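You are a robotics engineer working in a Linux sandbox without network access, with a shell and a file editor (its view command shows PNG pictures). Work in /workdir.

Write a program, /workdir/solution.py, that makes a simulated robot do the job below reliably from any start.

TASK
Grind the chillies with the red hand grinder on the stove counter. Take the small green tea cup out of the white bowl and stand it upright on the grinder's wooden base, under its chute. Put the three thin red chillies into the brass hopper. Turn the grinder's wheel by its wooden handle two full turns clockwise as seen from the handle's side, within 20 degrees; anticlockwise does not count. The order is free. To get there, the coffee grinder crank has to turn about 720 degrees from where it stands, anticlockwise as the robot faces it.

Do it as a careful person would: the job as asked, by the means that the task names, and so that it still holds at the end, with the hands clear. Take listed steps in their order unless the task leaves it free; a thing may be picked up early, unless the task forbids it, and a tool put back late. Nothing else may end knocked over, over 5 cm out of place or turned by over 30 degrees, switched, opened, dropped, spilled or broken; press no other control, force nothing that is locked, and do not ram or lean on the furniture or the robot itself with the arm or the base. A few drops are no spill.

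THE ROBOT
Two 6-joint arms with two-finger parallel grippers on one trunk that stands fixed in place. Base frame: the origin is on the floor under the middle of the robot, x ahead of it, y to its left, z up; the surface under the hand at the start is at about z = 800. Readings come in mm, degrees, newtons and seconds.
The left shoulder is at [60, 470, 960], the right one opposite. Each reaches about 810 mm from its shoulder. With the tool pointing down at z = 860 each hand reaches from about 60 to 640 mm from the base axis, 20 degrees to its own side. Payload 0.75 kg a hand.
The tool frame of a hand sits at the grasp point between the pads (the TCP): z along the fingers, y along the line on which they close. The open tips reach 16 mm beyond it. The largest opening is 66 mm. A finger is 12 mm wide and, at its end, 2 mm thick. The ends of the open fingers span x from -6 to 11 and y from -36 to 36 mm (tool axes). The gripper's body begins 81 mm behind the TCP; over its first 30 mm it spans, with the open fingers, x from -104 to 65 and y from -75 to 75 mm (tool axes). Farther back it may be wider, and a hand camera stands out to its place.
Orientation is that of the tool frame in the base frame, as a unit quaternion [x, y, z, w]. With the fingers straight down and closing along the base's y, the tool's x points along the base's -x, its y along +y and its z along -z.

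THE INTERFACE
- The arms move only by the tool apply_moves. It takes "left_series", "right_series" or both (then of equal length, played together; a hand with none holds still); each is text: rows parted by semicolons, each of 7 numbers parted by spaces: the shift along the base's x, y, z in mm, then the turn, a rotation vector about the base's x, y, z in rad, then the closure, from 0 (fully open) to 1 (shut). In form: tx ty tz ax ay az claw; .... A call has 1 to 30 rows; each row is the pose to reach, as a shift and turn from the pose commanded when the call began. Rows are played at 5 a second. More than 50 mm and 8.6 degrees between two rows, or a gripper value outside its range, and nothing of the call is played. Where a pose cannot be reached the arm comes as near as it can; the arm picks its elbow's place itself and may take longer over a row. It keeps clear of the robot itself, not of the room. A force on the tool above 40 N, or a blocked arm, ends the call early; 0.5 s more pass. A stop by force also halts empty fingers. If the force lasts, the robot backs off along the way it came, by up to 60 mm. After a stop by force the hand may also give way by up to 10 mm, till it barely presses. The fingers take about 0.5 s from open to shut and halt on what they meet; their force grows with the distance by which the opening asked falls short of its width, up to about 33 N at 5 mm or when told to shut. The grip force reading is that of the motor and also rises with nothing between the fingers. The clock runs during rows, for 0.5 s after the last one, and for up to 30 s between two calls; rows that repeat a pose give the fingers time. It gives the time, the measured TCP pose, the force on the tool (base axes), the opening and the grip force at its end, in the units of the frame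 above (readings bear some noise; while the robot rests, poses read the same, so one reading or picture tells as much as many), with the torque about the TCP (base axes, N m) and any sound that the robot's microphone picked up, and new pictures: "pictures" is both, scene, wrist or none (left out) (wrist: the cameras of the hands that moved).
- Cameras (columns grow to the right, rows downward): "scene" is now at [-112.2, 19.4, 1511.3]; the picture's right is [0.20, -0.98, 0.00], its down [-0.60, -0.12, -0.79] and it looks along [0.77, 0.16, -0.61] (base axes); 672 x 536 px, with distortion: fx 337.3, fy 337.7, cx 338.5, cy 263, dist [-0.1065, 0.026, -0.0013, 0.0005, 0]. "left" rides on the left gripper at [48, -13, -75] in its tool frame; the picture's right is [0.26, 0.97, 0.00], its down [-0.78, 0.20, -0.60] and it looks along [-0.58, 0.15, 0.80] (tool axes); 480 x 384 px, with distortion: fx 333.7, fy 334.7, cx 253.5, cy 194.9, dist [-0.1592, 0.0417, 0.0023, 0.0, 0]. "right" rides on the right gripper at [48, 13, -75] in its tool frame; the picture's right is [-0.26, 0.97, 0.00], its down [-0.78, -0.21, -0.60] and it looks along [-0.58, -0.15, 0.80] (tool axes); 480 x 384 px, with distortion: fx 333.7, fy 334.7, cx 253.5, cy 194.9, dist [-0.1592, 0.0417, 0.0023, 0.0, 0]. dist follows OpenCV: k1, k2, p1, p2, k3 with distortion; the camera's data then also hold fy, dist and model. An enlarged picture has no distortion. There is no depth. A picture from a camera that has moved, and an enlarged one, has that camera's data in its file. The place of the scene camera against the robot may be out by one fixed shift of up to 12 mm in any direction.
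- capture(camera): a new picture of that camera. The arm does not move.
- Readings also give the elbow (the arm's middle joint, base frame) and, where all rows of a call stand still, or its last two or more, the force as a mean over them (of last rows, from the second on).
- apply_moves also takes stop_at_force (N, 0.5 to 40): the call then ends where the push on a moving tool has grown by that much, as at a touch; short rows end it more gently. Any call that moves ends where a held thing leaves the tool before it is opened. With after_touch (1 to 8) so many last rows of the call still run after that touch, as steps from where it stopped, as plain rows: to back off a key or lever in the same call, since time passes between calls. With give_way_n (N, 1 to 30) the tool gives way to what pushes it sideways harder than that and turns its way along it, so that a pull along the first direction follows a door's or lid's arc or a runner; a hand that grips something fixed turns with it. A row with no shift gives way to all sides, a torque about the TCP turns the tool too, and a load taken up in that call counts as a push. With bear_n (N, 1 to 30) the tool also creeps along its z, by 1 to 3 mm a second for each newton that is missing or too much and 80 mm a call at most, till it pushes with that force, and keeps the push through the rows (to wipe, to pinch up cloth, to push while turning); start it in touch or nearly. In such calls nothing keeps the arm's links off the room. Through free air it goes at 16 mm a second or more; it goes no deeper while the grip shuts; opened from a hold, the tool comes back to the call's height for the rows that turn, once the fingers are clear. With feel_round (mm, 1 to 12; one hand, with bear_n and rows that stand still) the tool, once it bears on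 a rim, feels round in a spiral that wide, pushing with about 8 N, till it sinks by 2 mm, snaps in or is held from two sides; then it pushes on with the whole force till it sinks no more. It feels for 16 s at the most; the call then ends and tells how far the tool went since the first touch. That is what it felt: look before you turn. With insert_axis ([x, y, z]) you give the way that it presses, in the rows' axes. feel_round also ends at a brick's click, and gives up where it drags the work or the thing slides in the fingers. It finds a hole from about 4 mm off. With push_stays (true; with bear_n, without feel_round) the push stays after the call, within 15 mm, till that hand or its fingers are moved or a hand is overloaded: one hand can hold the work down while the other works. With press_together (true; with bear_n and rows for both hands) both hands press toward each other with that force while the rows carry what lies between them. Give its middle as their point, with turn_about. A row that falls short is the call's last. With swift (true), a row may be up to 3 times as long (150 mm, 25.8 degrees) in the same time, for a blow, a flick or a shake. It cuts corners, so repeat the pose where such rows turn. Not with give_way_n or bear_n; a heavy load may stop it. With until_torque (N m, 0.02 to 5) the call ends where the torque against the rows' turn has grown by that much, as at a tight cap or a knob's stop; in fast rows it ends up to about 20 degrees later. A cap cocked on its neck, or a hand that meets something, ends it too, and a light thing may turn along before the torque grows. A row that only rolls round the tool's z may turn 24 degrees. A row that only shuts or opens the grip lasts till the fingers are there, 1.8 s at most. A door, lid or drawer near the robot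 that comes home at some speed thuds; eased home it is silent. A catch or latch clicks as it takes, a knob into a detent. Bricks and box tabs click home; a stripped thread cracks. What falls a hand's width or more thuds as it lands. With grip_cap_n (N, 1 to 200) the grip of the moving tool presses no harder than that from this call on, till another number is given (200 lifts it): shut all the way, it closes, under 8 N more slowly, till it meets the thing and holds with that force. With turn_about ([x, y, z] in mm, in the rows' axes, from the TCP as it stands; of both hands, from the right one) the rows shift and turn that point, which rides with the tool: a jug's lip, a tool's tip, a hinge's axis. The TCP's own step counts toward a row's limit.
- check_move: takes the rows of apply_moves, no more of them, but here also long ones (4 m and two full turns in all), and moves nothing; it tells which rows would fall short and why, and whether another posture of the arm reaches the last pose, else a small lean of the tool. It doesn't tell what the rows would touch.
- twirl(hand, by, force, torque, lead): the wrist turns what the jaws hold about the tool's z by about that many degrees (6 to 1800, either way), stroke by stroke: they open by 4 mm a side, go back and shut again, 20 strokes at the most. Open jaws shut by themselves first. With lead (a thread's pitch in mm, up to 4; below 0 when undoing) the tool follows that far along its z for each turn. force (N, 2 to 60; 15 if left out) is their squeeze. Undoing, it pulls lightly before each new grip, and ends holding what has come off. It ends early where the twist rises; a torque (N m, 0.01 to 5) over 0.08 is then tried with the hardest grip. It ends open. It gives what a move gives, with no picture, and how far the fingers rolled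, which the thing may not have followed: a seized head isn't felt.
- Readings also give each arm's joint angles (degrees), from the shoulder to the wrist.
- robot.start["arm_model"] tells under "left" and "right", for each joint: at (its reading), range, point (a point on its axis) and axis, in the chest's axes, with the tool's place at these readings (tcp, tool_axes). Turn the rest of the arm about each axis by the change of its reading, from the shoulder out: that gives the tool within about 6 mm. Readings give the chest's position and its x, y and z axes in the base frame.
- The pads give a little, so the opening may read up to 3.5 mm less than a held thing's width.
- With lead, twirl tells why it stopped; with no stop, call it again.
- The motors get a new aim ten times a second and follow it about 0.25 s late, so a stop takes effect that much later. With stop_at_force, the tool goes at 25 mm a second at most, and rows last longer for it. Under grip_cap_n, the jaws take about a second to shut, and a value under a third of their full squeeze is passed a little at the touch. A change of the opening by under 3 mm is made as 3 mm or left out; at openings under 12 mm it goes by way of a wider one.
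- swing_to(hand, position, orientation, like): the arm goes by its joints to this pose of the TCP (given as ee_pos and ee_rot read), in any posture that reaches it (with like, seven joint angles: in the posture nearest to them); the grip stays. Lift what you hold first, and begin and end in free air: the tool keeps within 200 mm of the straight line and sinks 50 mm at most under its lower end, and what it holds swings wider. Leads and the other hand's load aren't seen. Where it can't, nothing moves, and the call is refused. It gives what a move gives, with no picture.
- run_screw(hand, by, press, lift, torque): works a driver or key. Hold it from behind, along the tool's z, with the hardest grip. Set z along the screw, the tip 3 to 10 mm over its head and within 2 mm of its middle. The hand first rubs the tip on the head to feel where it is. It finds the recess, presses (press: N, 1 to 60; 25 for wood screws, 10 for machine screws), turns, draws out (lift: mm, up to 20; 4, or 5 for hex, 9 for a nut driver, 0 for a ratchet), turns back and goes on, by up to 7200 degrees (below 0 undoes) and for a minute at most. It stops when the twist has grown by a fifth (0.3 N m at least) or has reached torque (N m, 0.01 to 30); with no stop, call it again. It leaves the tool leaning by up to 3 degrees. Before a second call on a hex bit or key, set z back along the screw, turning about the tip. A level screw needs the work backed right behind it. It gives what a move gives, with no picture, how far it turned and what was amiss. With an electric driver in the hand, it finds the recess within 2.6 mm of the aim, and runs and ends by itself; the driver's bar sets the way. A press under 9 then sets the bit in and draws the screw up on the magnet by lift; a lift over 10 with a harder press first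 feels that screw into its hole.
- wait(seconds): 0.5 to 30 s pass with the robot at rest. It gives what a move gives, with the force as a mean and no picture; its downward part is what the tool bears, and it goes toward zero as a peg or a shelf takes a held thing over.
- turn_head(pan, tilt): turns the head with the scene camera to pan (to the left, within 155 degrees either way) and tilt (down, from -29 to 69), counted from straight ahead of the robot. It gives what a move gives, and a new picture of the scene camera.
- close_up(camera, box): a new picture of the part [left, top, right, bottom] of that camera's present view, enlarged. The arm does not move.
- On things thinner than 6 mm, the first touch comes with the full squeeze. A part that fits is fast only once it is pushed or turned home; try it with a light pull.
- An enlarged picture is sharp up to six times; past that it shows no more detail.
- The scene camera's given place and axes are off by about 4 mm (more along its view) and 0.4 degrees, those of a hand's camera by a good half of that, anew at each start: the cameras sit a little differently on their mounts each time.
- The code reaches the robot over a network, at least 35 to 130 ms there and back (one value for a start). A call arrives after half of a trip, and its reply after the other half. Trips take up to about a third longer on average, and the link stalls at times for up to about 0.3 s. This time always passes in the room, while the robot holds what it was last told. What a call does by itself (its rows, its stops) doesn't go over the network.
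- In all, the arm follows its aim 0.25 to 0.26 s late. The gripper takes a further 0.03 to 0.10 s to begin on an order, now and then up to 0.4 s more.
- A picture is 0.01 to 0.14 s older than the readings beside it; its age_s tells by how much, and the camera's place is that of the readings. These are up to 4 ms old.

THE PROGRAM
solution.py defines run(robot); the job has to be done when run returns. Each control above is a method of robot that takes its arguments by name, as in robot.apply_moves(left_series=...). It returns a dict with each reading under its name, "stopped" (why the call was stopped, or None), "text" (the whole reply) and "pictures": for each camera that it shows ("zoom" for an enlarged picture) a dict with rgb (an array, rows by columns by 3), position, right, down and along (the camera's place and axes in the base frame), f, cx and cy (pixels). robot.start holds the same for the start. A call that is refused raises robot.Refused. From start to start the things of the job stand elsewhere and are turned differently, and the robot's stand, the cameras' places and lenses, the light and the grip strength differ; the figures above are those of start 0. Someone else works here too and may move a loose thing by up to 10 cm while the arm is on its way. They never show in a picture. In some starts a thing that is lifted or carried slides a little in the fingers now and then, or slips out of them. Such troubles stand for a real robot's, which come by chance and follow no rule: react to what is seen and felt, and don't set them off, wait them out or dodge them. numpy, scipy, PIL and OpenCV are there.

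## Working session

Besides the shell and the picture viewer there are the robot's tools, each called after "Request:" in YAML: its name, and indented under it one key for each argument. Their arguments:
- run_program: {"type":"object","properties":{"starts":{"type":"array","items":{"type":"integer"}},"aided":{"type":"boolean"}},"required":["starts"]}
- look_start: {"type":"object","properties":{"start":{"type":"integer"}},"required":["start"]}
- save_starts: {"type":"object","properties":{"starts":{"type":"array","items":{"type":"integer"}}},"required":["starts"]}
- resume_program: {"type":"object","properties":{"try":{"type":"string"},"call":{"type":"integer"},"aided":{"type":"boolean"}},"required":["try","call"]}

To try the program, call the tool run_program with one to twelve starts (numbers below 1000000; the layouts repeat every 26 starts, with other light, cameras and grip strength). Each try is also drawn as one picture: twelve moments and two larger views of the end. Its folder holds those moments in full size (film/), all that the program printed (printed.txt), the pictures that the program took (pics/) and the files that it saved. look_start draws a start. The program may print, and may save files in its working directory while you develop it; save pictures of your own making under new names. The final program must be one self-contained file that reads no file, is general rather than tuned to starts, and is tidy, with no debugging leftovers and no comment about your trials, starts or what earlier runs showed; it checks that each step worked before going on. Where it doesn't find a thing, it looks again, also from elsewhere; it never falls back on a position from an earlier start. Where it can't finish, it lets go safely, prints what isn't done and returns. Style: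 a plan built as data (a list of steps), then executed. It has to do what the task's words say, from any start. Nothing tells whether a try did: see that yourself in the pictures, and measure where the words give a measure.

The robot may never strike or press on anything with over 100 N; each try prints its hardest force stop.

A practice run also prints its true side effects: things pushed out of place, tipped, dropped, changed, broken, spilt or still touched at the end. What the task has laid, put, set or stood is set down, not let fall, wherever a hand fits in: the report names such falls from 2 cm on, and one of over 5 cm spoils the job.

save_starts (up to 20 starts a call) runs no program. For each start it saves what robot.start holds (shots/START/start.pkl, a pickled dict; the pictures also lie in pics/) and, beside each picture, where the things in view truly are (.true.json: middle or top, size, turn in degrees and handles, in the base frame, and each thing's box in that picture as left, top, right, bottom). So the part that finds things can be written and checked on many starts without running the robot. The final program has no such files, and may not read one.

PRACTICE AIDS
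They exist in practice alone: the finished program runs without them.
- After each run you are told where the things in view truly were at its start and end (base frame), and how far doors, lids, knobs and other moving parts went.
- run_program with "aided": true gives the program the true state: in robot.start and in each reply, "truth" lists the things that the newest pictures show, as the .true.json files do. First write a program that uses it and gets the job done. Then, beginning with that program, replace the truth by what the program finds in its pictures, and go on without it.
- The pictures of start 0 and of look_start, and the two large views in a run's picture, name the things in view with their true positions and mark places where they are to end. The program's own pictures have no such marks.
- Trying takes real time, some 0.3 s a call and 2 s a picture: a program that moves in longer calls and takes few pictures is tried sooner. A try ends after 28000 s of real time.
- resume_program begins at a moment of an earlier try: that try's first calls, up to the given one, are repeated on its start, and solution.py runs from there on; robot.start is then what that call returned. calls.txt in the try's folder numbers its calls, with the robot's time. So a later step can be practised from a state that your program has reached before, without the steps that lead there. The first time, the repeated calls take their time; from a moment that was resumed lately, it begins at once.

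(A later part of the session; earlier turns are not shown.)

```bash
cd /workdir; cat dev/h_plan.py
```

```text
# ---------------------------------------------------------------- choosing poses

NEVER = 1e6


def strain(gap, spare, least=3.0):
    """The cost of a pose, from its distance to other things and to the arm's limits."""
    cost = (np.maximum(22 - gap, 0) / 7) ** 2 + (np.maximum(16 - spare, 0) / 9) ** 2
    return np.where((gap > least) & (spare > 1), cost, NEVER)


def rate(world, arm, places, tools, width, least=3.0, **allowed):
    """Joint angles and cost for each way of bending the wrist and each candidate.

    A candidate is one orientation of the tool and a few places that it passes in a row."""
    q, spare = (np.array(v) for v in zip(*(arm.solve(places, tools[:, None], flip) for flip in (1, -1))))
    spare = np.minimum(spare, 2 * (np.abs(q[..., 4]) - 9)).min(-1)
    good = (spare > 1) & (np.abs(np.diff(q, axis=2)).max((2, 3), initial=0) < 60)
    gap = np.zeros(good.shape)
    if good.any():
        gap[good] = world.clearance(arm, q[good], width, **allowed).min(-1)
    return q, strain(gap, spare, least)


def travel(q, start):
    """A small cost for getting from start to these joint angles."""
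    return np.abs(q - start) @ np.array([3, 3, 3, 6, 5, 2]) / 1000


def vantage(world, arm, spots, ranges=(230, 300), tilts=(0, 20, 40)):
    """The cost and joint angles of the best pose from which the hand's camera sees these spots."""
    heading, tilt, roll, away = grid(np.arange(0, 360, 30), tilts, np.arange(0, 360, 45), ranges)
    axes = pointing(heading, tilt, roll)
    lens = spots.mean(0) - axes[..., 2] * away[:, None]
    tools = axes @ turn(0, 14) @ arm.lens_axes
    q, cost = rate(world, arm, (lens - tools @ arm.lens)[:, None], tools, OPENING, least=24)
    cost = cost + travel(q[:, :, 0], arm.q) + tilt / 100
    for earlier in arm.looked[-4:]:
        cost = cost + 2 * np.exp(-(norm(q[:, :, 0] - earlier) / 70) ** 2)
    for flip, i in np.array(np.unravel_index(np.argsort(cost, axis=None)[:60], cost.shape)).T:
        if cost[flip, i] < NEVER:
            cost[flip, i] += 6 * world.grinder.hides(spots, lens[i], 4.0, 12.0).mean() - 100
    flip, i = np.unravel_index(cost.argmin(), cost.shape)
    return cost[flip, i] + 100, q[flip, i, 0]


class Grasp:
    """The cheapest of some ways to take or to leave a thing: an orientation, and places from afar to the end."""

    def __init__(self, arm, q, cost, places, tools):
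        flip, self.number = np.unravel_index(cost.argmin(), cost.shape)
        self.arm, self.q, self.cost = arm, q[flip, self.number], cost[flip, self.number]
        self.places, self.tool = places[self.number], tools[self.number]


def balls_in_hand(points, radius, tcp, tool):
    return np.c_[(points - tcp) @ tool, np.full(len(points), radius)]


def cup_load(cup, tcp, tool):
    hoops = np.vstack([ring(UP * 36, 21, 8), ring(UP * 9, 13, 6)])
    return balls_in_hand(cup.foot + hoops @ cup.axes.T, 9.0, tcp, tool)


def cup_ways(cup, heading, tilt, roll, height):
    """Orientations and places that bring the tips of the open fingers to both sides of a cup's rim."""
    tools = cup.axes @ pointing(heading, tilt, roll)
    end = cup.foot + np.outer(height, cup.axis) - tools @ np.array([2.5, 0, 7.0])
    return end[:, None] - np.array([75.0, 45, 22, 0])[:, None] * tools[:, None, :, 2], tools


def cup_moves(world, arm, cup, foot):
    """The best pair of grasps by which this arm takes the cup and stands it at foot."""
    headings = np.arange(0, 360, 10)
    tilt, roll, height, heading = grid([0, 10, 20, *range(28, 66, 3)], (0, 180), (39, 43), headings)
    sides = []
    for target in (cup, Cup(foot)):
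        places, tools = cup_ways(target, heading, tilt, roll, height)
        above = places[:, -1] + cup_rise(world, target) * UP
        before = above + 12 * UP + 60 * np.cross(UP, tools[..., 1]) * np.cos(np.radians(roll))[:, None]
        places = np.concatenate([places, above[:, None], before[:, None]], 1)
        q, cost = rate(world, arm, places, tools, OPENING, -3.0, fingers_may=("cup",), body_may=("cup",))
        sides.append((q, cost + travel(q[:, :, 0], arm.q) + (height - 39) / 8, places, tools))
    total = sum(side[1].reshape(2, -1, len(headings)).min(-1) for side in sides)
    others = np.repeat(NEVER * (total > total.min()), len(headings), axis=1)
    return [Grasp(arm, q, cost + others, places, tools) for q, cost, places, tools in sides]


def cup_rise(world, cup):
    """How far the cup has to be lifted to come free of what it stands on."""
    return 72.0 if world.bowl and world.bowl.distance(cup.middle) < 45 else 14.0


TIPS = np.array([2.5, 0.0, 11.0])


def chilli_ways(chilli, tilt, roll, hold, lean, skew, width):
    """Orientations and places that bring the finger tips down on both sides of a chilli."""
    tools = turn(2, bearing(chilli.way) + skew) @ turn(0, lean) @ pointing(0, tilt, roll)
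    tips = hand_balls("left", width - 6)[0]
    end = chilli.middle + np.outer(hold, chilli.way) - tools @ TIPS
    end[:, 2] = COUNTER + 0.5 - (placed(tips, np.zeros(3), tools)[..., 2] - tips[:, 3]).min(-1)
    return np.stack([chilli.middle - tools @ np.array([-14.0, 0, 76]), end - 22 * tools[..., 2], end], 1), tools


def chilli_load(tilt, roll, hold):
    """Balls along a chilli that was taken so, in tool axes."""
    return np.c_[TIPS + np.outer(np.linspace(-26, 26, 5) - hold, pointing(0, tilt, roll)[0]), np.full(5, 4.0)]


def chilli_grasp(world, arm, chilli, hopper=None):
    """The best way to take a chilli; with a hopper, one that also lets it be laid in low."""
    tilts, rolls, holds, leans = np.arange(-60, 61, 10), (0, 180), (-18, -9, 0), (0, -10, 10, -20, 20)
    later = [hopper.drop(chilli_load(*way)).cost if hopper else 0 for way in zip(*grid(tilts, rolls, holds))]
    tilt, roll, hold, lean = grid(tilts, rolls, holds, leans)
    awkward = np.repeat(later, len(leans)) + (tilt / 45) ** 2 + (lean / 8) ** 2 + np.abs(hold + 13) / 6
    options = []
    for skew, width, extra in ((0, 32.0, 0), (0, 22.0, 2), (25, 32.0, 3), (-25, 32.0, 3), (45, 42.0, 7), (-45, 42.0, 7)):
        if options and options[0].cost < extra + 3:
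            break
        places, tools = chilli_ways(chilli, tilt, roll, hold, lean, skew, width)
        q, cost = rate(world, arm, places, tools, width, fingers_may=("counter",))
        grasp = Grasp(arm, q, cost + travel(q[:, :, 0], arm.q) + awkward + extra, places, tools)
        way = (v[grasp.number] for v in (tilt, roll, hold, lean))
        grasp.way = (*way, skew, width)
        options = sorted(options + [grasp], key=lambda g: g.cost)
    return options[0]


class Hopper:
    """The poses in which an arm's finger tips fit into the hopper."""

    REST = 217.0

    def __init__(self, world, arm):
        self.arm, self.grinder = arm, world.grinder
        heading, tilt, roll, beyond, height = grid(np.arange(0, 360, 20), np.arange(0, 71, 10), np.arange(0, 360, 30),
                                                   (0, 10, 20), np.arange(232, 282, 7))
        tools = pointing(heading, tilt, roll)
        end = self.grinder.world(Grinder.COLUMN) + np.outer(height, UP) + beyond[:, None] * turn(2, heading)[..., 0]
        places = (end - tools @ TIPS)[:, None] + np.array([45.0, 18, 0])[:, None] * (UP - tools[..., 2])[:, None]
        q, cost = rate(world, arm, places, tools, 20.0, 4.0)
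        good = (cost < NEVER).any(0) | (np.arange(len(tools)) == 0)
        self.q, self.cost, self.places, self.tools = q[:, good], cost[:, good], places[good], tools[good]

    def drop(self, load):
        """The best way to lay in a chilli that is held like this."""
        points = self.grinder.local(placed(load, self.places[:, -1], self.tools)) - Grinder.COLUMN
        fall = points[..., 2].mean(1) - self.REST
        fits = (Grinder.SHAPE(points).min(1) > 3) & (norm(points[..., :2]).max(1) < 48) & (fall < 38)
        fits &= points[..., 2].min(1) > self.REST
        cost = self.cost + (np.maximum(fall - 10, 0) / 7) ** 2 + NEVER * ~fits + travel(self.q[:, :, 0], self.arm.q)
        grasp = Grasp(self.arm, self.q, cost, self.places, self.tools)
        grasp.fall = fall[grasp.number]
        return grasp


def free_spots(world, room):
    """Places on the bare counter with room around them, those between the arms first."""
    x, y = grid(np.arange(-600, 601, 30), np.arange(-600, 601, 30))
    spots = world.grinder.origin + np.c_[x, y, 0 * x]
    gap = world.distance(spots + 12 * UP, ("counter",))
    for chilli in world.chillies:
        gap = np.minimum(gap, chilli.distance(spots))
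    good = (gap > room) & (world.clutter.depth(spots) > 70) & (world.clutter.depth(spots) < 300)
    far = np.max([norm(spots - arm.shoulder) for arm in world.arms], axis=0) - 0.7 * np.minimum(gap, 110)
    return spots[good][np.argsort(far[good])]


class Strokes:
    """All the ways to hold the crank's handle, and a run of strokes by them that turns it to an angle."""

    STEP, OPENING, BACK = 10, 48.0, 45.0

    def __init__(self, world):
        self.grinder = world.grinder
        self.skew, self.side, self.along, self.offset = grid(np.arange(-30, 91, 15), (0, 180), (100, 112),
                                                             np.arange(0, 360, 15))
        self.angles = self.grinder.angle + np.arange(0, 360, self.STEP)
        ways = np.arange(len(self.skew))[:, None]
        tcp, tools = self.pose(ways, self.angles)
        tcp, tools = tcp.reshape(-1, 1, 3), tools.reshape(-1, 3, 3)
        shape, tables = (2, len(ways), len(self.angles)), []
        allowed = dict(fingers_may=("handle",), body_may=("handle",))
        for arm in world.arms:
            q, hold = rate(world, arm, tcp, tools, 24.0, **allowed)
            good, end = (hold < NEVER).any(0), np.full(hold.shape, NEVER)
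            places = tcp[good] - np.array([self.BACK, 20, 0])[:, None] * tools[good, None, :, 2]
            end[:, good] = rate(world, arm, places, tools[good], self.OPENING, **allowed)[1]
            tables.append((q.reshape(shape + (6,)), hold.reshape(shape), end.reshape(shape)))
        self.q, self.hold, self.end = (np.array(table) for table in zip(*tables))
        self.hold += (3 * np.sin(np.radians(self.offset)) ** 4)[:, None]

    def pose(self, way, angle):
        """The TCP and the tool's axes for a way of holding the handle when the crank is at that angle."""
        grinder = self.grinder
        tool = grinder.axes @ turn(0, 90 - angle + self.offset[way]) @ pointing(180, self.skew[way], self.side[way])
        return grinder.world(grinder.crank(angle, self.along[way])) - tool @ np.array([2.5, 0, 0]), tool

    def plan(self, start, goal):
        """Strokes as (arm's number, flip, way, first angle, last angle), or None if there are none."""
        count = len(self.angles)
        first = int(round((start - self.angles[0]) / self.STEP))
        length = max(1, int(round((goal - start) / self.STEP)))
        hold, end = self.hold.reshape(-1, count), self.end.reshape(-1, count)
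        q = self.q.reshape(-1, count, 6)
        jump = np.abs(q - np.roll(q, 1, 1)).max(-1) > 30
        best = {0: (0.0, [])}
        for a in range(length):
            if a not in best:
                continue
            i = (first + a) % count
            worst = hold[:, i]
            for b in range(a + 1, min(a + 20, length) + 1):
                j = (first + b) % count
                worst = np.maximum(worst, hold[:, j] + NEVER * jump[:, j])
                cost = 6 + worst * (1 + (b - a) / 12) + (end[:, i] + end[:, j]) / 2
                k = cost.argmin()
                if cost[k] > NEVER / 3:
                    continue
                stroke = (*np.unravel_index(k, self.hold.shape[:3]), start + a * self.STEP,
                          goal if b == length else start + b * self.STEP)
                if best[a][0] + cost[k] < best.get(b, (NEVER,))[0]:
                    best[b] = (best[a][0] + cost[k], best[a][1] + [stroke])
        return best.get(length, (NEVER, None))


def spread_out(spots, count):
    """The first few of these spots that lie apart."""
    chosen = []
    for spot in spots:
        if len(chosen) < count and all(norm(spot - other) > 65 for other in chosen):
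            chosen.append(spot)
    return chosen


def chilli_leave(world, take, laid):
    """The way to lay a chilli that was taken by this grasp on the counter again."""
    tilt, roll, hold = (np.array([v]) for v in take.way[:3])
    places, tools = chilli_ways(laid, tilt, roll, hold, 0 * tilt, 0, 20.0)
    return Grasp(take.arm, *rate(world, take.arm, places, tools, 28.0, fingers_may=("counter",)), places, tools)
```

```bash
cd /workdir; cat dev/i_job.py
```

```text
# ---------------------------------------------------------------- the job

class Job:
    """The steps of the job, and the checks that tell whether they have worked."""

    CHILLIES, TURN = 3, 720.0
    ASIDE = [(-5, 30, 50, 0, 100, 0), (0, -75, 150, 0, 75, 0)]

    def __init__(self, robot):
        self.arms = [Arm(robot, hand) for hand in HANDS]
        self.scene = Scene(robot, self.arms)
        self.held = self.goal = None
        self.fed, self.hoppers = 0, {}

    @property
    def world(self):
        return self.scene.world

    # -- moving about

    def move(self, arm, q, load=None, steady=False):
        arm.follow(self.world.route(arm, q, arm.width, load, steady), 18.0 if steady else 24.0)

    def park(self, arm):
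        if np.abs(arm.q - arm.rest).max() > 4:
            self.move(arm, arm.rest)

    def use(self, arm):
        """Parks the other arm; an arm that is new to the job first learns its errors over the bare counter."""
        for other in self.arms:
            if other is not arm:
                self.park(other)
        spots = free_spots(self.world, 55)
        while len(arm.sightings) < 3 and len(arm.looked) < 7:
            spot = spots[np.abs(norm(spots - arm.shoulder) - 520).argsort()[3 * len(arm.looked) % len(spots)]]
            self.look_at(ring(spot, 40, 6), [arm], tilts=[(0, 20, 40), (25, 35)][len(arm.looked) % 2])
        if not arm.sightings:
            raise Trouble(f"the {arm.hand} hand's camera does not find the counter")

    def look_at(self, spots, arms=None, **limits):
        """A picture of these spots from one of the hands' cameras."""
        options = [(*vantage(self.world, arm, spots, **limits), arm) for arm in arms or self.arms]
        cost, q, arm = min(options, key=lambda option: option[0])
        if cost > NEVER / 2:
            raise Trouble("no hand can look there")
        if arms is None:
            self.use(arm)
        self.move(arm, q)
        return arm.look(self.scene.counter)

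    def reach(self, arm, q, width):
        self.use(arm)
        if abs(arm.width - width) > 3:
            arm.grip(width)
        self.move(arm, q)

    def withdraw(self, arm, distance):
        arm.go(arm.tcp - distance * arm.tool[:, 2])

    def recover(self):
        """After a mishap, lets go of what is not being carried and draws the hand back."""
        for arm in self.arms:
            if self.held and self.held.arm is arm:
                if self.held.low < arm.grip(0, self.held.force) < self.held.high:
                    continue
                self.held = None
            if arm.claw == 1:
                arm.grip(min(OPENING, arm.width + 22))
            if self.surveyed() and self.world.clearance(arm, arm.q, arm.width) < 6:
                self.withdraw(arm, 40)

    # -- looking

    def survey(self):
        """Finds the grinder, moves an arm that hides the counter around it aside, and maps the counter."""
        grinder = self.scene.face_grinder()
        view = self.scene.wide
        pixels = view.project(np.vstack([ring(grinder.origin + z * UP, r, 24)
                                         for z, r in ((0, 130), (0, 250), (0, 330), (160, 90), (270, 60))])[None])
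        for arm in self.arms:
            poses = [arm.rest, *np.array(self.ASIDE, float)]
            hides = [view.sample(ball_shadow(view, *body_balls(arm, q)), pixels).mean() for q in poses]
            if min(hides) < hides[0] - 0.15:
                arm.rest = poses[np.argmin(hides)]
                arm.follow([arm.rest])
        self.scene.whole()
        self.scene.survey(grinder)

    def surveyed(self):
        return self.world is not None and self.world.clutter is not None

    def search(self, found, find):
        """Looks over the counter with the scene camera, then into its hidden parts with the hands' cameras."""
        world, scene = self.world, self.scene
        for arm in self.arms:
            self.park(arm)
        scene.check_grinder()
        find(scene.tiles(world.grinder.origin))
        x, y = grid(*[np.arange(-480, 481, 16)] * 2)
        spots = world.grinder.origin + np.c_[x, y, 0 * x]
        spots = spots[(world.distance(spots + 8 * UP, ("counter", "cup")) > 3) & (world.clutter.depth(spots) > 20)
                      & (world.clutter.depth(spots) < 400)]
        spots = spots[scene.out_of_sight(scene.wide, spots[None])[0]]
        for _ in range(6):
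            if found() or not len(spots):
                break
            near = norm(spots[:, None] - spots) < 70
            group = near[(near.sum(1) - 0.2 * world.clutter.depth(spots)).argmax()]
            try:
                view = self.look_at(spots[group][::1 + group.sum() // 16])
                find([view])
                group |= ~scene.out_of_sight(view, spots[None])[0] & (norm(spots - view.position) < 420)
            except Trouble:
                self.recover()
            spots = spots[~group]
        if not found():
            raise Trouble("it is nowhere to be seen")

    # -- the cup

    def stand_cup(self):
        if self.held is None:
            self.take_cup()
        self.leave_cup()

    def plan_cup(self):
        """The grasps that take the cup to the grinder, or to a spot from where it can be taken on."""
        world = self.world
        goal = world.grinder.world(Grinder.CUP_SPOT)

        def best(cup, foot):
            return min((cup_moves(world, arm, cup, foot) for arm in self.arms), key=lambda p: p[0].cost + p[1].cost)

        options = [(best(world.cup, goal), goal, 0)]
        if sum(grasp.cost for grasp in options[0][0]) > 26:
            options += [(best(world.cup, spot), spot, 4 + sum(grasp.cost for grasp in best(Cup(spot), goal)))
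                        for spot in spread_out(free_spots(world, 65), 6)]
        (take, leave), foot, later = min(options, key=lambda o: o[0][0].cost + o[0][1].cost + o[2])
        if take.cost + leave.cost + later > NEVER:
            raise Trouble("no hand can take the cup there")
        return take, leave, foot

    def take_cup(self):
        world, scene = self.world, self.scene
        if world.cup is None:
            self.search(lambda: world.cup, scene.find_cup)
        take, leave, foot = self.plan_cup()
        arm, planned = take.arm, world.cup
        self.reach(arm, take.q[0], OPENING)
        for place in take.places[2:4]:
            view = arm.look(scene.counter)
            if not scene.find_cup([view]):
                world.cup = None
                raise Trouble("the cup is no longer there")
            shift = world.cup.foot - planned.foot
            if norm(shift) > 20:
                raise Trouble("the cup has been moved")
            arm.go(place + shift, take.tool, 6.0, within=1.0)
        if not 50 < arm.grip(0, 18) < 63:
            raise Trouble("the fingers did not close on the cup")
        self.held = Hold(arm, cup_load(world.cup, arm.tcp, arm.tool), 50, 63, 18)
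        self.held.leave, self.held.foot = leave, foot
        rise, world.cup = cup_rise(world, planned), None
        arm.go(arm.tcp + rise * UP, take.tool, 8.0)
        self.held.check()

    def leave_cup(self):
        world, held = self.world, self.held
        arm, leave = held.arm, held.leave
        self.move(arm, leave.q[5], held.load, steady=True)
        held.check()
        arm.look(self.scene.counter)
        arm.go(leave.places[4], leave.tool, 8.0, within=2.0)
        arm.go(leave.places[3] - 2 * UP, leave.tool, 2.5)
        self.held, world.cup = None, Cup(held.foot)
        arm.grip(OPENING)
        arm.go(leave.places[0], leave.tool, 6.0)
        if not self.scene.find_cup([arm.look(self.scene.counter)]):
            world.cup = None

    def cup_stands(self):
        cup, grinder = self.world.cup, self.world.grinder
        return cup is not None and cup.upright and norm(cup.foot - grinder.world(Grinder.CUP_SPOT)) < 14

    # -- the chillies

    def hopper(self, arm):
        if arm.hand not in self.hoppers or self.hoppers[arm.hand].grinder is not self.world.grinder:
            self.hoppers[arm.hand] = Hopper(self.world, arm)
        return self.hoppers[arm.hand]

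    def feed_chilli(self):
        if self.held is None:
            self.take_chilli()
        if self.held.spot is None:
            self.drop_chilli()
        else:
            self.lay_chilli()

    def plan_chilli(self, chilli):
        """The grasp that takes this chilli, and the spot to lay it on if it is to be passed to the other hand."""
        world = self.world

        def best(target, onward):
            grasps = (chilli_grasp(world, arm, target, self.hopper(arm) if onward else None) for arm in self.arms)
            return min(grasps, key=lambda grasp: grasp.cost)

        options = [(best(chilli, True), None, 0)]
        if options[0][0].cost > 22:
            take = best(chilli, False)
            for spot in spread_out(free_spots(world, 60), 3):
                for heading in range(0, 360, 45):
                    laid = Chilli(spot + 4.5 * UP, turn(2, heading)[:, 0])
                    leave = chilli_leave(world, take, laid)
                    if leave.cost < 6:
                        options.append((take, (laid, leave), 8 + leave.cost + best(laid, True).cost))
        take, spot, later = min(options, key=lambda option: option[0].cost + option[2])
        if take.cost + later > NEVER:
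            raise Trouble("no hand can take the chilli to the hopper")
        return take, spot

    def take_chilli(self):
        world, scene = self.world, self.scene
        if not world.chillies:
            self.search(lambda: world.chillies, scene.find_chillies)
        planned = min(world.chillies, key=lambda c: (not c.whole, -world.grinder.distance(c.middle)))
        if not planned.whole:
            scene.find_chillies([self.look_at(ring(planned.middle, 35, 8))])
            near = [c for c in world.chillies if norm(c.middle - planned.middle) < 45]
            if not near:
                raise Trouble("what looked like a chilli is none")
            planned = near[0]
        take, spot = self.plan_chilli(planned)
        arm, (tilt, roll, hold, *_, width) = take.arm, take.way
        self.reach(arm, take.q[0], OPENING if world.clearance(arm, take.q[0], OPENING) > 12 else width)
        view = arm.look(scene.counter)
        seen = [c for c in find_chillies(view, scene.hidden(view)) if norm(c.middle - planned.middle) < 18]
        if not seen or abs(seen[0].way @ planned.way) < 0.96:
            world.chillies.remove(planned)
            scene.find_chillies([view])
            raise Trouble("the chilli has been moved")
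        across = np.cross(UP, planned.way)
        shift = seen[0].middle - planned.middle
        shift = shift if seen[0].whole else across * (shift @ across)
        arm.grip(width)
        arm.go(take.places[1] + shift, take.tool, 10.0, within=2.5)
        self.touch_counter(arm, take.places[2] + shift, take.tool)
        world.chillies.remove(planned)
        self.held = Hold(arm, chilli_load(tilt, roll, hold), 2.5, 14, 5)
        self.held.spot = spot
        arm.grip(0, 5)
        self.held.check()
        arm.go(arm.tcp - 40 * take.tool[:, 2] + 8 * UP, take.tool, 8.0)
        self.held.check()

    def touch_counter(self, arm, place, tool):
        """Brings the finger tips to the counter, where they are to stay without pressing on it."""
        arm.go(place - 1.5 * UP, tool, 4.0, within=2.5, tries=1)
        arm.go(np.r_[place[:2], max(arm.tcp[2], place[2] - 1.5) + 1.0], tool, 1.0)

    def lay_chilli(self):
        held = self.held
        arm, (laid, leave) = held.arm, held.spot
        self.move(arm, leave.q[0], held.load)
        held.check()
        arm.look(self.scene.counter)
        arm.go(leave.places[-1] + 2 * UP, leave.tool, 6.0)
        self.held = None
        arm.grip(28)
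        self.world.chillies.append(laid)
        arm.go(leave.places[0], leave.tool)

    def drop_chilli(self):
        held = self.held
        arm = held.arm
        drop = self.hopper(arm).drop(held.load)
        if drop.cost > NEVER:
            raise Trouble("the hopper is out of reach")
        self.move(arm, drop.q[0], held.load)
        if self.scene.check_grinder():
            raise Trouble("the grinder has been moved")
        arm.look(self.scene.counter)
        arm.go(drop.places[1], drop.tool, 8.0, within=2.5)
        arm.go(drop.places[2], drop.tool, 5.0, within=3.0, tries=1)
        held.check()
        self.held = None
        arm.grip(20)
        self.fed += 1
        arm.go(drop.places[0], drop.tool, 8.0)
        arm.look(self.scene.counter)

    def chillies_in(self):
        return self.fed >= self.CHILLIES

    # -- the wheel

    def read_wheel(self, within):
        """Measures the wheel's angle, near the one that it should have."""
        grinder, scene = self.world.grinder, self.scene
        view = scene.zoom(grinder.world(Grinder.HUB), 170)
        for _ in range(3):
            angle = crank_angle(view, arm_shadow(view, self.arms), grinder, grinder.angle, within)
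            if angle is not None:
                grinder.angle = angle
                return
            view = self.look_at(grinder.world(grinder.crank(np.arange(0, 360, 45), 96.0)), tilts=(0, 20, 40, 60))
        raise Trouble("the wheel's handle is not to be seen")

    def turn_wheel(self):
        if self.goal is None:
            self.read_wheel(180)
            self.goal = self.world.grinder.angle + self.TURN
        else:
            self.read_wheel(90)
        strokes = Strokes(self.world)
        _, plan = strokes.plan(self.world.grinder.angle, self.goal)
        if plan is None:
            raise Trouble("the hands cannot follow the handle all the way round")
        for number, flip, way, first, last in plan:
            self.stroke(self.arms[number], 1 - 2 * flip, lambda angle: strokes.pose(way, angle), first, last)
        for arm in self.arms:
            self.park(arm)
        self.read_wheel(90)

    def stroke(self, arm, flip, pose, first, last):
        """Takes the handle at one angle, leads it to another and lets go."""
        grinder = self.world.grinder
        tcp, tool = pose(first)
        self.reach(arm, arm.solve(tcp - Strokes.BACK * tool[:, 2], tool, flip)[0], Strokes.OPENING)
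        if self.scene.check_grinder():
            raise Trouble("the grinder has been moved")
        arm.go(tcp, tool, 8.0, within=1.5)
        if not 17 < arm.grip(0, 12) < 28:
            raise Trouble("the fingers did not close on the handle")
        for part in np.array_split(np.linspace(first, last, 2 + int(abs(last - first) / 4))[1:],
                                   1 + int(abs(last - first) / 70)):
            arm.follow(arm.solve(*pose(part), flip)[0], 10.0)
            if not 17 < arm.width < 28:
                raise Trouble("the handle slipped out of the fingers")
            grinder.angle = part[-1]
        arm.grip(Strokes.OPENING)
        self.withdraw(arm, Strokes.BACK)

    def wheel_turned(self):
        return self.goal is not None and abs(self.world.grinder.angle - self.goal) < 9


class Hold:
    """A thing between an arm's fingers: balls that cover it, the openings that show it is there, and the squeeze."""

    def __init__(self, arm, load, low, high, force):
        self.arm, self.load, self.low, self.high, self.force = arm, load, low, high, force

    def check(self):
        if not self.low < self.arm.width < self.high:
            raise Trouble("the fingers hold nothing")


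PLAN = [
    ("survey the counter", Job.survey, Job.surveyed, 3),
    ("stand the cup under the chute", Job.stand_cup, Job.cup_stands, 8),
    ("put the chillies into the hopper", Job.feed_chilli, Job.chillies_in, 18),
    ("turn the wheel twice", Job.turn_wheel, Job.wheel_turned, 6),
]


def run(robot):
    job = Job(robot)
    for name, act, done, tries in PLAN:
        for _ in range(tries):
            if done(job):
                break
            try:
                act(job)
            except Trouble as trouble:
                print(f"While trying to {name}: {trouble}.")
                job.recover()
        if not done(job):
            print(f"Not done: {name}.")
```

```bash
cd /workdir; cat dev/zdebug.py dev/load.py ed.py lg.sh sheet.py; ls runs shots; nproc; free -g
```

```text
# DEBUG
import time as _time, pickle as _pickle, traceback as _tb
np.set_printoptions(precision=1, suppress=True, linewidth=200)
_log = open("log.txt", "w")
_state = {"n": 0, "t": 0, "truth": {}}
def L(*a):
    print("%3d %5.0f" % (_state["n"], _state["t"]), *a, file=_log, flush=True)
class _Robot:
    def __init__(s, r):
        s.r = r; s.start = r.start; s.Refused = r.Refused
    def __getattr__(s, name):
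        def call(**k):
            r = getattr(s.r, name)(**k); _state["n"] += 1; _state["t"] = r.get("t", _state["t"])
            if r.get("stopped"): L("STOP", name, r["text"][:300].replace("\n", " | "))
            if "sound" in r.get("text", ""): L("SOUND", [l for l in r["text"].split("\n") if "sound" in l])
            for h in HANDS:
                if h + "_series" in k and norm(np.array(r[h + "_force"])) > 28: L("FORCE", h, r[h + "_force"])
            if name == "capture" and k["camera"] != "scene": _state["pic"] = _state["n"]
            return r
        return call
def _wrap(cls, name, show):
    f = getattr(cls, name)
    def g(self, *a, **k):
        t = _time.time(); r = f(self, *a, **k)
        L(name, show(self, r, *a), "(%.0fs)" % (_time.time() - t) if _time.time() - t > 4 else ""); return r
    setattr(cls, name, g)
_views = []
def _look(s, v, *a):
    _views.append((_state["n"], s.hand, s.q, s.width, s.errors, s.nudge, v.position, v.axes))
    return "%s sightings %d err %s nudge %s" % (s.hand, len(s.sightings), s.errors[:9], s.nudge)
_wrap(Arm, "look", _look)
_wrap(Arm, "grip", lambda s, r, *a: (s.hand, a, r))
_wrap(Arm, "settle", lambda s, r, tcp, *a: "at %s off %s f %s" % (tcp, s.tcp - tcp, s.force))
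_wrap(World, "route", lambda s, r, *a: len(r))
_wrap(Scene, "find_cup", lambda s, r, *a: "%s %s" % (r, s.world.cup and s.world.cup.foot))
_wrap(Scene, "find_chillies", lambda s, r, *a: ["%s %d %s" % (c.middle[:2], bearing(c.way), c.whole) for c in s.world.chillies])
_wrap(Scene, "survey", lambda s, r, *a: "%s %.1f lift %.1f jars %s bowl %s" % (s.world.grinder.origin, s.world.grinder.yaw, s.lift, s.world.jars, s.world.bowl and s.world.bowl.centre))
_wrap(Scene, "check_grinder", lambda s, r, *a: "%s %s %.1f" % (r, s.world.grinder.origin, s.world.grinder.yaw))
_wrap(Job, "plan_cup", lambda s, r, *a: "%s %.1f %.1f tool z %s x %s to %s" % (r[0].arm.hand, r[0].cost, r[1].cost, 100 * r[0].tool[:, 2], 100 * r[0].tool[:, 0], r[2]))
_wrap(Job, "plan_chilli", lambda s, r, c: "%s %s %.1f %s %s" % (c.middle, r[0].arm.hand, r[0].cost, [int(v) for v in r[0].way], r[1] and r[1][0].middle))
_wrap(Job, "read_wheel", lambda s, r, *a: "%.1f" % s.world.grinder.angle)
_wrap(Job, "stroke", lambda s, r, arm, flip, pose, a, b: "%s %d %.0f-%.0f" % (arm.hand, flip, a, b))
_wrap(Strokes, "plan", lambda s, r, *a: "%.0f %s" % (r[0], r[1] and " ".join("%s%d:%d/%d" % ("RL"[k[0]], k[4], s.skew[k[2]], s.offset[k[2]]) for k in r[1])))
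_init = Trouble.__init__
def _trouble(s, m):
    L("TROUBLE", m, "<", " < ".join(f.name for f in _tb.extract_stack()[::-1][1:7] if f.name != "g")); _init(s, m)
Trouble.__init__ = _trouble
_run, _jinit = run, Job.__init__
def _ji(s, r):
    _jinit(s, r); _state["job"] = s
Job.__init__ = _ji
def run(robot):
    try:
        _run(_Robot(robot))
    except Exception:
        L(_tb.format_exc()); print("CRASH", _tb.format_exc().strip().split("\n")[-1])
    finally:
        j = _state["job"]; w = j.world; L("END")
        _pickle.dump(dict(views=_views, start=robot.start, lift=j.scene.lift, grinder=w and (*w.grinder.origin[:2], w.grinder.yaw), counter=w and (j.scene.counter.corner, j.scene.counter.rgb, j.scene.counter.known)), open("data.pkl", "wb"))
import sys,time,pickle,json,glob,os
for _f in sorted(glob.glob('/workdir/dev/[a-z]_*.py')): exec(compile(open(_f).read(),_f,'exec'))
np.set_printoptions(precision=1,suppress=True,linewidth=200)
def shot(s):
    d=pickle.load(open(f'/workdir/shots/{s}/start.pkl','rb'))
    return d,json.load(open(f'/workdir/shots/{s}/pics/000_scene.true.json'))['things']
def draw(v,pts,col=(0,255,0),k=2,im=None):
    if im is None: im=cv2.resize(v.rgb[:,:,::-1],None,fx=k,fy=k,interpolation=cv2.INTER_CUBIC)
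    for u in v.project(pts): cv2.circle(im,tuple(int(a) for a in ((u+.5)*k-.5)*16),20,col,-1,cv2.LINE_AA,4)
    return im
class FA(Arm):
    def __init__(s,h,st,q=None):
        Kinematics.__init__(s,h,st);s.q=np.delete(np.array(st[h+'_joint angles']),2) if q is None else q;s.width=66
def synth(s):
    st,T=shot(s);tg=[x for x in T if x['name']=='coffee grinder'][0]
    cup=np.array([x for x in T if x['name']=='tea cup'][0]['centre'][:2]+[800.]) if s!=20 else np.array([286,1035,800.])
    A=turn(2,90 if s==20 else 0);g=Grinder(*tg['centre'][:2],tg['yaw'])
    C=Clutter.__new__(Clutter);C.corner=np.round(g.origin[:2])-620;C.inward=A[:2,0];C.edge=(cup+A@[-357,0,0])[:2]
    p=(level_grid(C.corner+2,(310,310),4)-cup)@A
    C.build(((p[...,0]>-75)&(p[...,1]>405))|(norm(p[...,:2]-(30,-200))<114)|(norm(p[...,:2]-(25,-399))<45))
    arms=[FA('right',st),FA('left',st,np.array([0,-19.3,90.8,0,108.9,0]))]
    W=World(g,C,arms);W.bowl=Bowl(cup);W.cup=Cup(cup+14*UP);W.jars=[cup+A@[55,294,0]]
    W.chillies=[Chilli(x['centre'],turn(2,x['yaw'])[:,0]) for x in T if x['name']=='chilli']
    return W
def sub(f,a,b):
    f='/workdir/dev/'+f;s=open(f).read(); assert s.count(a)==1,(f,a,s.count(a)); open(f,'w').write(s.replace(a,b))
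def between(f,a,b,new):
    f='/workdir/dev/'+f;s=open(f).read(); i=s.index(a); j=s.index(b,i) if b else len(s); open(f,'w').write(s[:i]+new+s[j:])
for d in /workdir/runs/$1*; do echo "== $d"; grep -a "TROUBLE\|STOP\|SOUND\|Error\|plan\|read_wheel\|END\|grip.*(0, [56789])\|grip.*(0, 18)" $d/log.txt | sed 's/ < run.*//; s/tool z.*to/to/; s/  */ /g' | cut -c1-${2:-150}; done
import sys,cv2,numpy as np,glob
ims=[]
for a in sys.argv[1:]:
    run,ns=a.split(':')
    for n in ns.split(','):
        f=sorted(glob.glob('/workdir/runs/*%s/pics/%03d_*.png'%(run,int(n))))[-1];im=cv2.resize(cv2.imread(f),(360,288),interpolation=cv2.INTER_AREA)
        cv2.putText(im,n,(4,18),0,.6,(0,255,0),2);ims.append(im)
c=min(len(ims),4 if len(ims)>6 or len(ims)==4 else 3)
while len(ims)%c: ims.append(0*ims[0])
cv2.imwrite('/workdir/m0.png',np.vstack([np.hstack(ims[i:i+c]) for i in range(0,len(ims),c)]))
runs:
003_start0
003_start4
003_start9
004_start10
004_start4
005_start4
006_start4
006_start9
007_start4
008_start4
009_start0
009_start1
009_start19
009_start20
009_start23
009_start9
010_start16
011_start13
011_start16
012_start14
013_start19
013_start20
013_start4
013_start7

shots:
0
1
10
11
12
13
14
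15
16
17
18
19
2
20
21
22
23
24
25
3
4
5
6
7
8
9
2
               total        used        free      shared  buff/cache   available
Mem:               3           0           3           0           0           3
Swap:              0           0           0
```

View /workdir/start0/pics/000_scene.png

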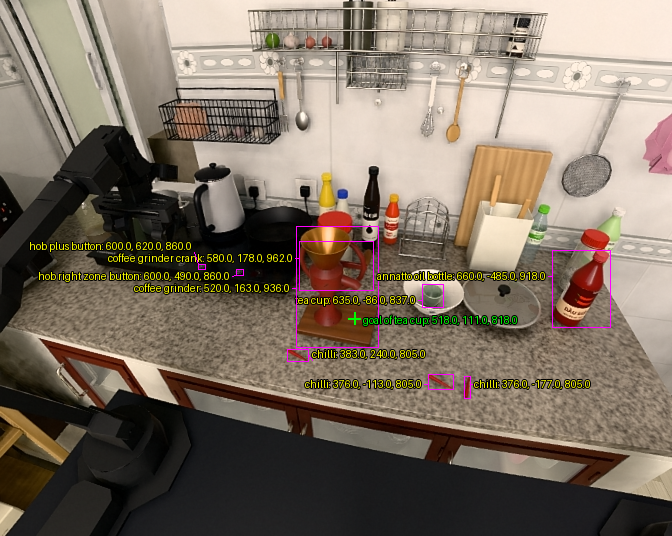

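View /workdir/runs/013_start7/film.png

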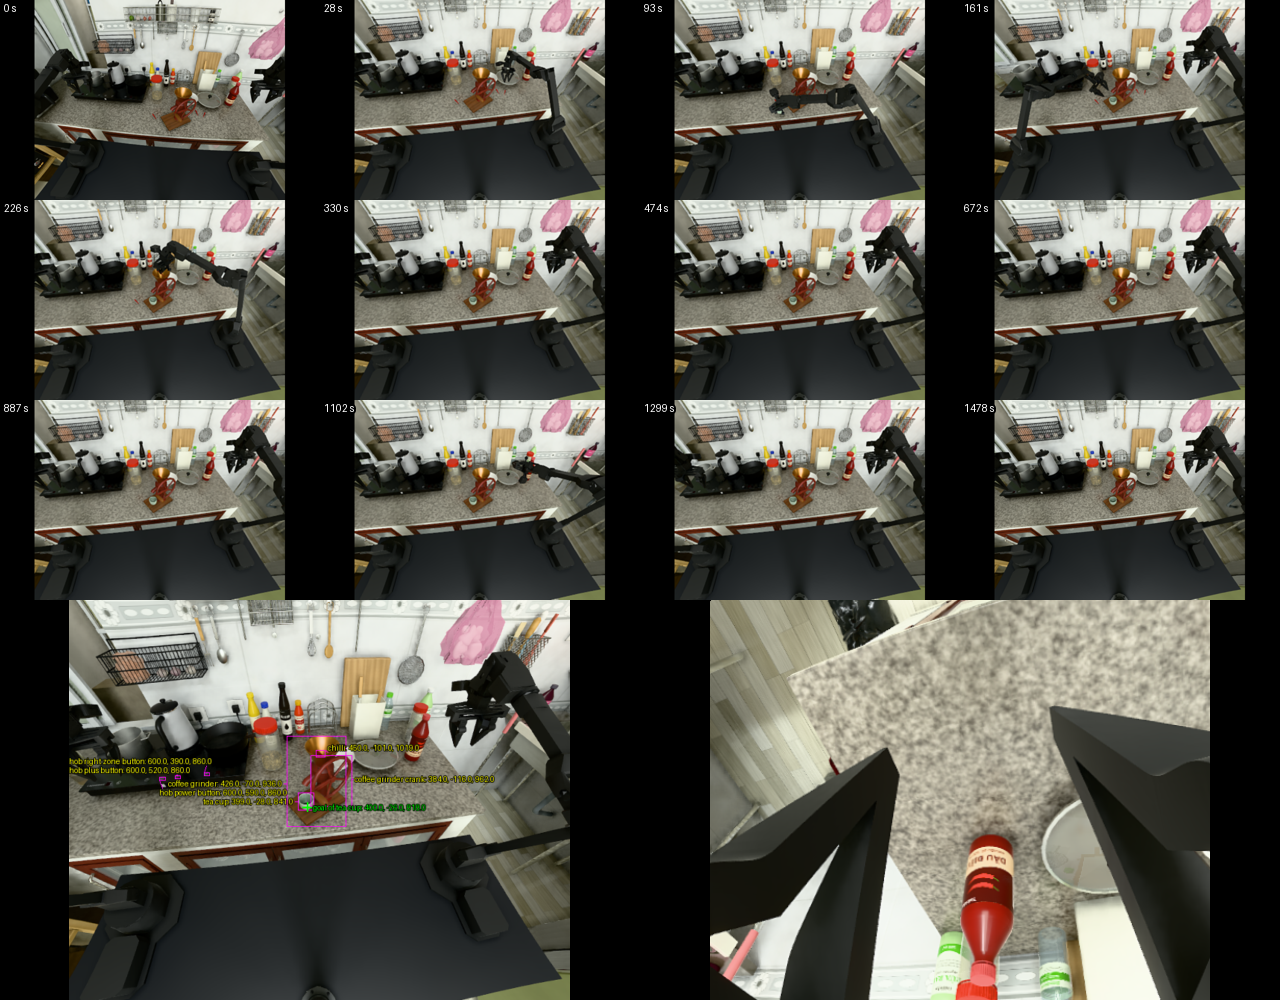

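```bash
cd /workdir; ls runs/013_start7 runs/013_start7/film; head -90 runs/013_start7/log.txt | cut -c1-200
```

```text
runs/013_start7:
calls.txt
data.pkl
film
film.png
log.txt
pics
printed.txt
solution.py

runs/013_start7/film:
00_0s.png
01_28s.png
02_93s.png
03_161s.png
04_226s.png
05_330s.png
06_474s.png
07_672s.png
08_887s.png
09_1102s.png
10_1299s.png
11_1478s.png
  9     1 find_cup False None 
  9     1 find_chillies ['[456.8 103.6] -145 True', '[ 523.3 -252.9] -170 True', '[ 505.1 -313. ] 154 True'] 
  9     1 survey [441.  -69.7 800. ] -149.3 lift -3.7 jars [array([701. , 107.2, 800. ])] bowl None (11s)
 10     1 check_grinder False [441.  -69.7 800. ] -149.3 (7s)
 16     1 find_cup False None 
 16     1 route 1 
 19    12 look right sightings 1 err [13.3  8.1  2.2  1.2  0.3  0.1 -4.7  0.8  2.7] nudge [0.1 0.1 0. ] 
 19    12 route 1 
 21    18 look right sightings 2 err [13.8 11.6  0.7  0.9  0.2 -0.  -5.   1.   2.4] nudge [-0.1  0.  -0. ] 
 21    18 route 1 
 23    22 look right sightings 3 err [14.6 12.  -2.1  0.8  0.2 -0.4 -4.9  1.6  2.2] nudge [ 0.3 -0.3 -0.1] 
 23    22 route 1 
 25    28 look right sightings 4 err [13.9 10.7 -1.7  1.   0.3 -0.5 -5.   1.6  2.5] nudge [-0.2 -0.2 -0.2] 
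 26    28 find_cup True [ 621.4 -201.6  814. ] 
 26    28 plan_cup right 3.6 9.4 tool z [ 67.4  51.4 -53. ] x [42.1 32.1 84.8] to [414.4 -25.  818. ] 
 26    28 route 2 
 28    37 look right sightings 5 err [15.1 10.3 -2.4  0.9  0.  -0.1 -4.9  1.6  2.5] nudge [ 0.1 -0.5 -0.2] 
 29    37 find_cup True [ 646.7 -186.8  814. ] 
 29    37 TROUBLE the cup has been moved < take_cup < stand_cup < run < run < <module> < _run_code
 29    37 plan_cup right 1.6 1.4 tool z [ 42.1  20.8 -88.3] x [-79.2 -39.  -46.9] to [351.   80.3 800. ] (22s)
 29    37 route 3 
 31    66 look right sightings 6 err [15.2 10.3 -2.5  0.9  0.1 -0.1 -4.9  1.6  2.5] nudge [ 0.1 -0.2 -0.3] 
 31    66 find_cup True [ 646.1 -186.2  814. ] 
 35    72 settle at [ 635.9 -191.3  879.8] off [-0.2  0.7  0.5] f [-0.8  0.4 -7.3] (7s)
 36    72 look right sightings 6 err [15.2 10.3 -2.5  0.9  0.1 -0.1 -4.9  1.6  2.5] nudge [ 0.1 -0.2 -0.3] 
 36    72 find_cup True [ 645.6 -185.8  814. ] 
 37    74 settle at [ 644.7 -186.2  860.4] off [-0.4 -0.8  0.2] f [-18.4  -9.    1.3] 
 38    76 grip ('right', (0, 18), 54.5) (5s)
 39    79 route 6 
 42    90 look right sightings 7 err [15.3  9.6 -2.   0.9  0.1 -0.1 -4.8  1.6  2.5] nudge [-0.3 -0.3 -0.3] 
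 43    93 settle at [350.   79.8 860.4] off [-0.8 -1.3 -1.1] f [ -8.8 -18.8   0. ] 
 45    96 grip ('right', (66.0,), 66.0) 
 47    99 look right sightings 8 err [15.4  9.4 -2.1  0.9  0.1 -0.1 -4.8  1.6  2.5] nudge [-0.  -0.3 -0.4] 
 47    99 find_cup True [349.6  79.9 800. ] 
 47    99 plan_cup left 0.9 1.0 tool z [-55.7 -45.5 -69.5] x [ 53.8  44.  -71.9] to [414.4 -25.  818. ] 
 47    99 route 2 
 48   109 route 1 
 51   114 look left sightings 1 err [ 6.2 -2.4  0.5 -1.8  0.8 -0.6  2.6  0.3  2.3] nudge [ 0.2 -0.1  0. ] 
 51   114 route 1 
 53   121 look left sightings 2 err [18.2  3.2 -0.7 -1.4  0.4  0.2  4.   0.8  2.5] nudge [ 0.1  0.1 -0.1] 
 53   121 route 1 
 56   132 look left sightings 3 err [19.4  4.1 -5.6 -1.3  0.2 -0.4  4.   1.7  2.8] nudge [ 0.6  0.1 -0.1] 
 56   132 route 1 
 58   136 look left sightings 4 err [23.7  8.8 -1.9 -0.6  0.  -0.4  4.1  1.9  3.5] nudge [-0.9 -0.1  0.9] 
 58   136 find_cup True [350.7  79.9 800. ] 
 59   140 settle at [365.5  92.  860.9] off [0.7 0.6 0.1] f [ 17.8 -11.7  -4.4] 
 60   140 look left sightings 4 err [23.7  8.8 -1.9 -0.6  0.  -0.4  4.1  1.9  3.5] nudge [-0.9 -0.1  0.9] 
 60   140 find_cup True [351.4  81.6 800. ] 
 65   146 settle at [354.   83.7 845.7] off [ 0.3  0.9 -1.8] f [ 4.4 -2.1  5.6] (12s)
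 66   147 grip ('left', (0, 18), 56.8) (5s)
 67   148 route 2 
 69   151 look left sightings 4 err [23.7  8.8 -1.9 -0.6  0.  -0.4  4.1  1.9  3.5] nudge [-0.9 -0.1  0.9] 
 70   154 settle at [416.1 -22.1 877.7] off [ 0.   1.2 -1.5] f [-11.3  13.    1.1] 
 72   157 grip ('left', (66.0,), 66.0) 
 74   161 look left sightings 5 err [24.2  9.4 -1.8 -0.5 -0.1 -0.4  4.1  1.9  3.5] nudge [-0.2 -0.5  0.7] 
 74   161 find_cup True [412.7 -26.7 818. ] 
 74   161 plan_chilli [ 505.1 -313.   804.5] right 3.1 [0, 180, -18, 0, 0, 32] None (5s)
 74   161 route 1 
 75   171 route 1 
 77   175 look right sightings 9 err [15.4  9.2 -1.8  0.9  0.1 -0.1 -4.8  1.6  2.5] nudge [ 0.4 -0.2  0.6] 
 78   177 grip ('right', (32.0,), 32.0) 
 79   179 settle at [ 523.5 -321.7  838.6] off [-0.2 -1.1  0.7] f [-14.3  -3.5   2.6] 
 80   181 settle at [ 523.5 -321.7  815.1] off [-1.  -0.6  0.4] f [2.5 0.9 8.8] 
 82   184 grip ('right', (0, 5), 8.2) (6s)
 83   186 route 2 
 85   191 check_grinder False [441.  -69.7 800. ] -149.3 
 86   191 look right sightings 10 err [15.4  9.2 -1.7  0.9  0.1 -0.1 -4.8  1.6  2.5] nudge [0.1 0.  0.1] 
 87   194 settle at [ 458.2  -93.9 1085.1] off [-1.7  0.8 -0. ] f [16.7 16.8  8.9] 
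 88   196 settle at [ 462.9  -90.  1050.2] off [0.4 0.2 0.3] f [2.4 2.7 8.2] 
 89   197 grip ('right', (20,), 20.5) 
 91   200 look right sightings 11 err [15.4  9.2 -1.8  0.9  0.1 -0.1 -4.8  1.6  2.5] nudge [-0.2  0.  -0.1] 
 91   200 plan_chilli [ 523.3 -252.9  804.5] right 5.7 [0, 180, 0, 0, 0, 32] None 
 92   203 grip ('right', (66.0,), 66.0) 
 92   203 route 2 
 94   207 look right sightings 12 err [15.4  9.2 -1.9  0.9  0.1 -0.1 -4.8  1.6  2.5] nudge [0.4 0.1 0.2] 
 95   209 grip ('right', (32.0,), 32.0) 
 96   210 settle at [ 526.3 -252.5  838.6] off [-0.9 -0.6  0.2] f [-14.5  -6.    2.1] 
 97   212 settle at [ 526.3 -252.5  815.1] off [-0.3 -0.5  0.1] f [ 2.9 -1.   7.8] 
 99   217 grip ('right', (0, 5), 5.9) (8s)
100   219 route 3 
102   223 check_grinder False [441.  -69.7 800. ] -149.3 
103   223 look right sightings 13 err [15.5  9.3 -2.   0.9  0.1 -0.1 -4.8  1.6  2.5] nudge [ 0.  -0.3 -0.2] 
104   226 settle at [ 458.2  -93.9 1078.1] off [-1.   1.  -1.2] f [17.6 16.2  8.6] 
105   229 settle at [ 462.9  -90.  1043.2] off [ 0.2 -0.8 -0.3] f [-3.5 -1.3  3.9] 
106   230 grip ('right', (20,), 20.1) 
108   234 look right sightings 14 err [15.5  9.3 -2.1  0.9  0.1 -0.1 -4.8  1.6  2.5] nudge [-0.2 -0.1 -0.1] 
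108   234 plan_chilli [456.8 103.6 804.5] right 11.3 [-40, 180, -9, 10, 0, 32] None 
109   236 grip ('right', (32.0,), 32.0) (5s)
109   236 route 3 
111   242 look right sightings 15 err [15.6  9.2 -2.1  0.9  0.1 -0.1 -4.8  1.6  2.5] nudge [-0.1 -0.3  0. ] 
```

```bash
cd /workdir; sed -n 90,112p runs/013_start7/log.txt | cut -c1-260; sed -n 108,124p runs/013_start7/calls.txt | cut -c1-220; ls runs/013_start7/pics | grep png | sed -n 25,50p | tr '\n' ' '; cat runs/013_start7/printed.txt | head -20
```

```text
111   242 look right sightings 15 err [15.6  9.2 -2.1  0.9  0.1 -0.1 -4.8  1.6  2.5] nudge [-0.1 -0.3  0. ] 
112   243 grip ('right', (32.0,), 32.0) 
113   245 settle at [446.  102.3 836.5] off [-0.8 -1.2  0.5] f [-12.6 -23.2   3.4] 
114   247 FORCE right [-14.1, -24.7, 4.9]
115   248 settle at [459.3 107.8 818.4] off [-0.8  1.5  2.1] f [ 3.6 14.5  9.4] 
117   252 grip ('right', (0, 5), 5.3) (6s)
118   254 route 4 
120   259 check_grinder False [441.  -69.7 800. ] -149.3 
121   259 look right sightings 16 err [15.5  9.1 -1.9  0.9  0.1 -0.1 -4.8  1.6  2.5] nudge [-0.1  0.7  0.5] 
122   262 settle at [ 458.2  -93.9 1078.1] off [-1.1 -0.1  0.8] f [15.1 16.9  9.1] 
123   265 STOP apply_moves t: 265.1 | left_ee_pos: [294.4, 470.2, 1158.2] | left_ee_rot: [-0.002, 1.0, 0.001, -0.003] | left_force: [0.1, 0.5, -0.5] | left_wrist_torque: [0.01, 0.0, -0.03] | left_width: 66.0 | left_finger_force: 0.0 | left_joint angles: [0.0, 
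123   265 TROUBLE the right arm was stopped: stopped in row 8 (right hand): the held thing left the tool; the commanded pose is now the measured one < play < follow < go < drop_chilli < feed_chilli < run
125   267 grip ('right', (0, 5), 0.0) (4s)
126   268 grip ('right', (22.0,), 22.1) 
126   268 route 2 
128   274 check_grinder False [441.  -69.7 800. ] -149.3 
134   274 find_chillies [] 
134   274 route 1 
136   280 look right sightings 17 err [15.6  9.4 -2.5  0.9  0.  -0.1 -4.8  1.6  2.5] nudge [ 0.3 -0.5  0.1] 
136   280 find_chillies [] 
136   280 route 1 
137   287 route 1 
139   292 look left sightings 6 err [23.5  8.9 -1.6 -0.6  0.1 -0.6  4.   2.   3.5] nudge [ 0.2 -0.2  0. ] 
108 233.7 s capture
109 236.2 s apply_moves
110 241.8 s apply_moves
111 241.9 s capture
112 243.1 s apply_moves
113 245.0 s apply_moves
114 247.0 s apply_moves
115 248.0 s apply_moves
116 249.4 s apply_moves
117 252.2 s apply_moves
118 254.0 s apply_moves
119 259.4 s apply_moves
120 259.5 s close_up
121 259.8 s capture
122 262.5 s apply_moves
123 265.1 s apply_moves
124 265.9 s swing_to
033_right.png 034_zoom.png 037_right.png 043_right.png 051_right.png 058_right.png 063_left.png 066_left.png 070_left.png 073_left.png 075_left.png 085_left.png 092_left.png 096_right.png 106_zoom.png 107_right.png 112_right.png 116_right.png 125_zoom.png 126_right.png 132_right.png 136_right.png 146_zoom.png 147_right.png 155_zoom.png 156_zoom.png While trying to stand the cup under the chute: the cup has been moved.
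While trying to put the chillies into the hopper: the right arm was stopped: stopped in row 8 (right hand): the held thing left the tool; the commanded pose is now the measured one.
While trying to put the chillies into the hopper: it is nowhere to be seen.
While trying to put the chillies into the hopper: the chilli has been moved.
While trying to put the chillies into the hopper: it is nowhere to be seen.
While trying to put the chillies into the hopper: it is nowhere to be seen.
While trying to put the chillies into the hopper: it is nowhere to be seen.
While trying to put the chillies into the hopper: it is nowhere to be seen.
While trying to put the chillies into the hopper: it is nowhere to be seen.
While trying to put the chillies into the hopper: it is nowhere to be seen.
While trying to put the chillies into the hopper: it is nowhere to be seen.
While trying to put the chillies into the hopper: it is nowhere to be seen.
While trying to put the chillies into the hopper: it is nowhere to be seen.
While trying to put the chillies into the hopper: it is nowhere to be seen.
While trying to put the chillies into the hopper: it is nowhere to be seen.
While trying to put the chillies into the hopper: it is nowhere to be seen.
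While trying to put the chillies into the hopper: it is nowhere to be seen.
Not done: put the chillies into the hopper.
```

```bash
cd /workdir; python3 sheet.py 013_start7:96,107,112,126,132,136,146,147
```

```text
(no output)
```

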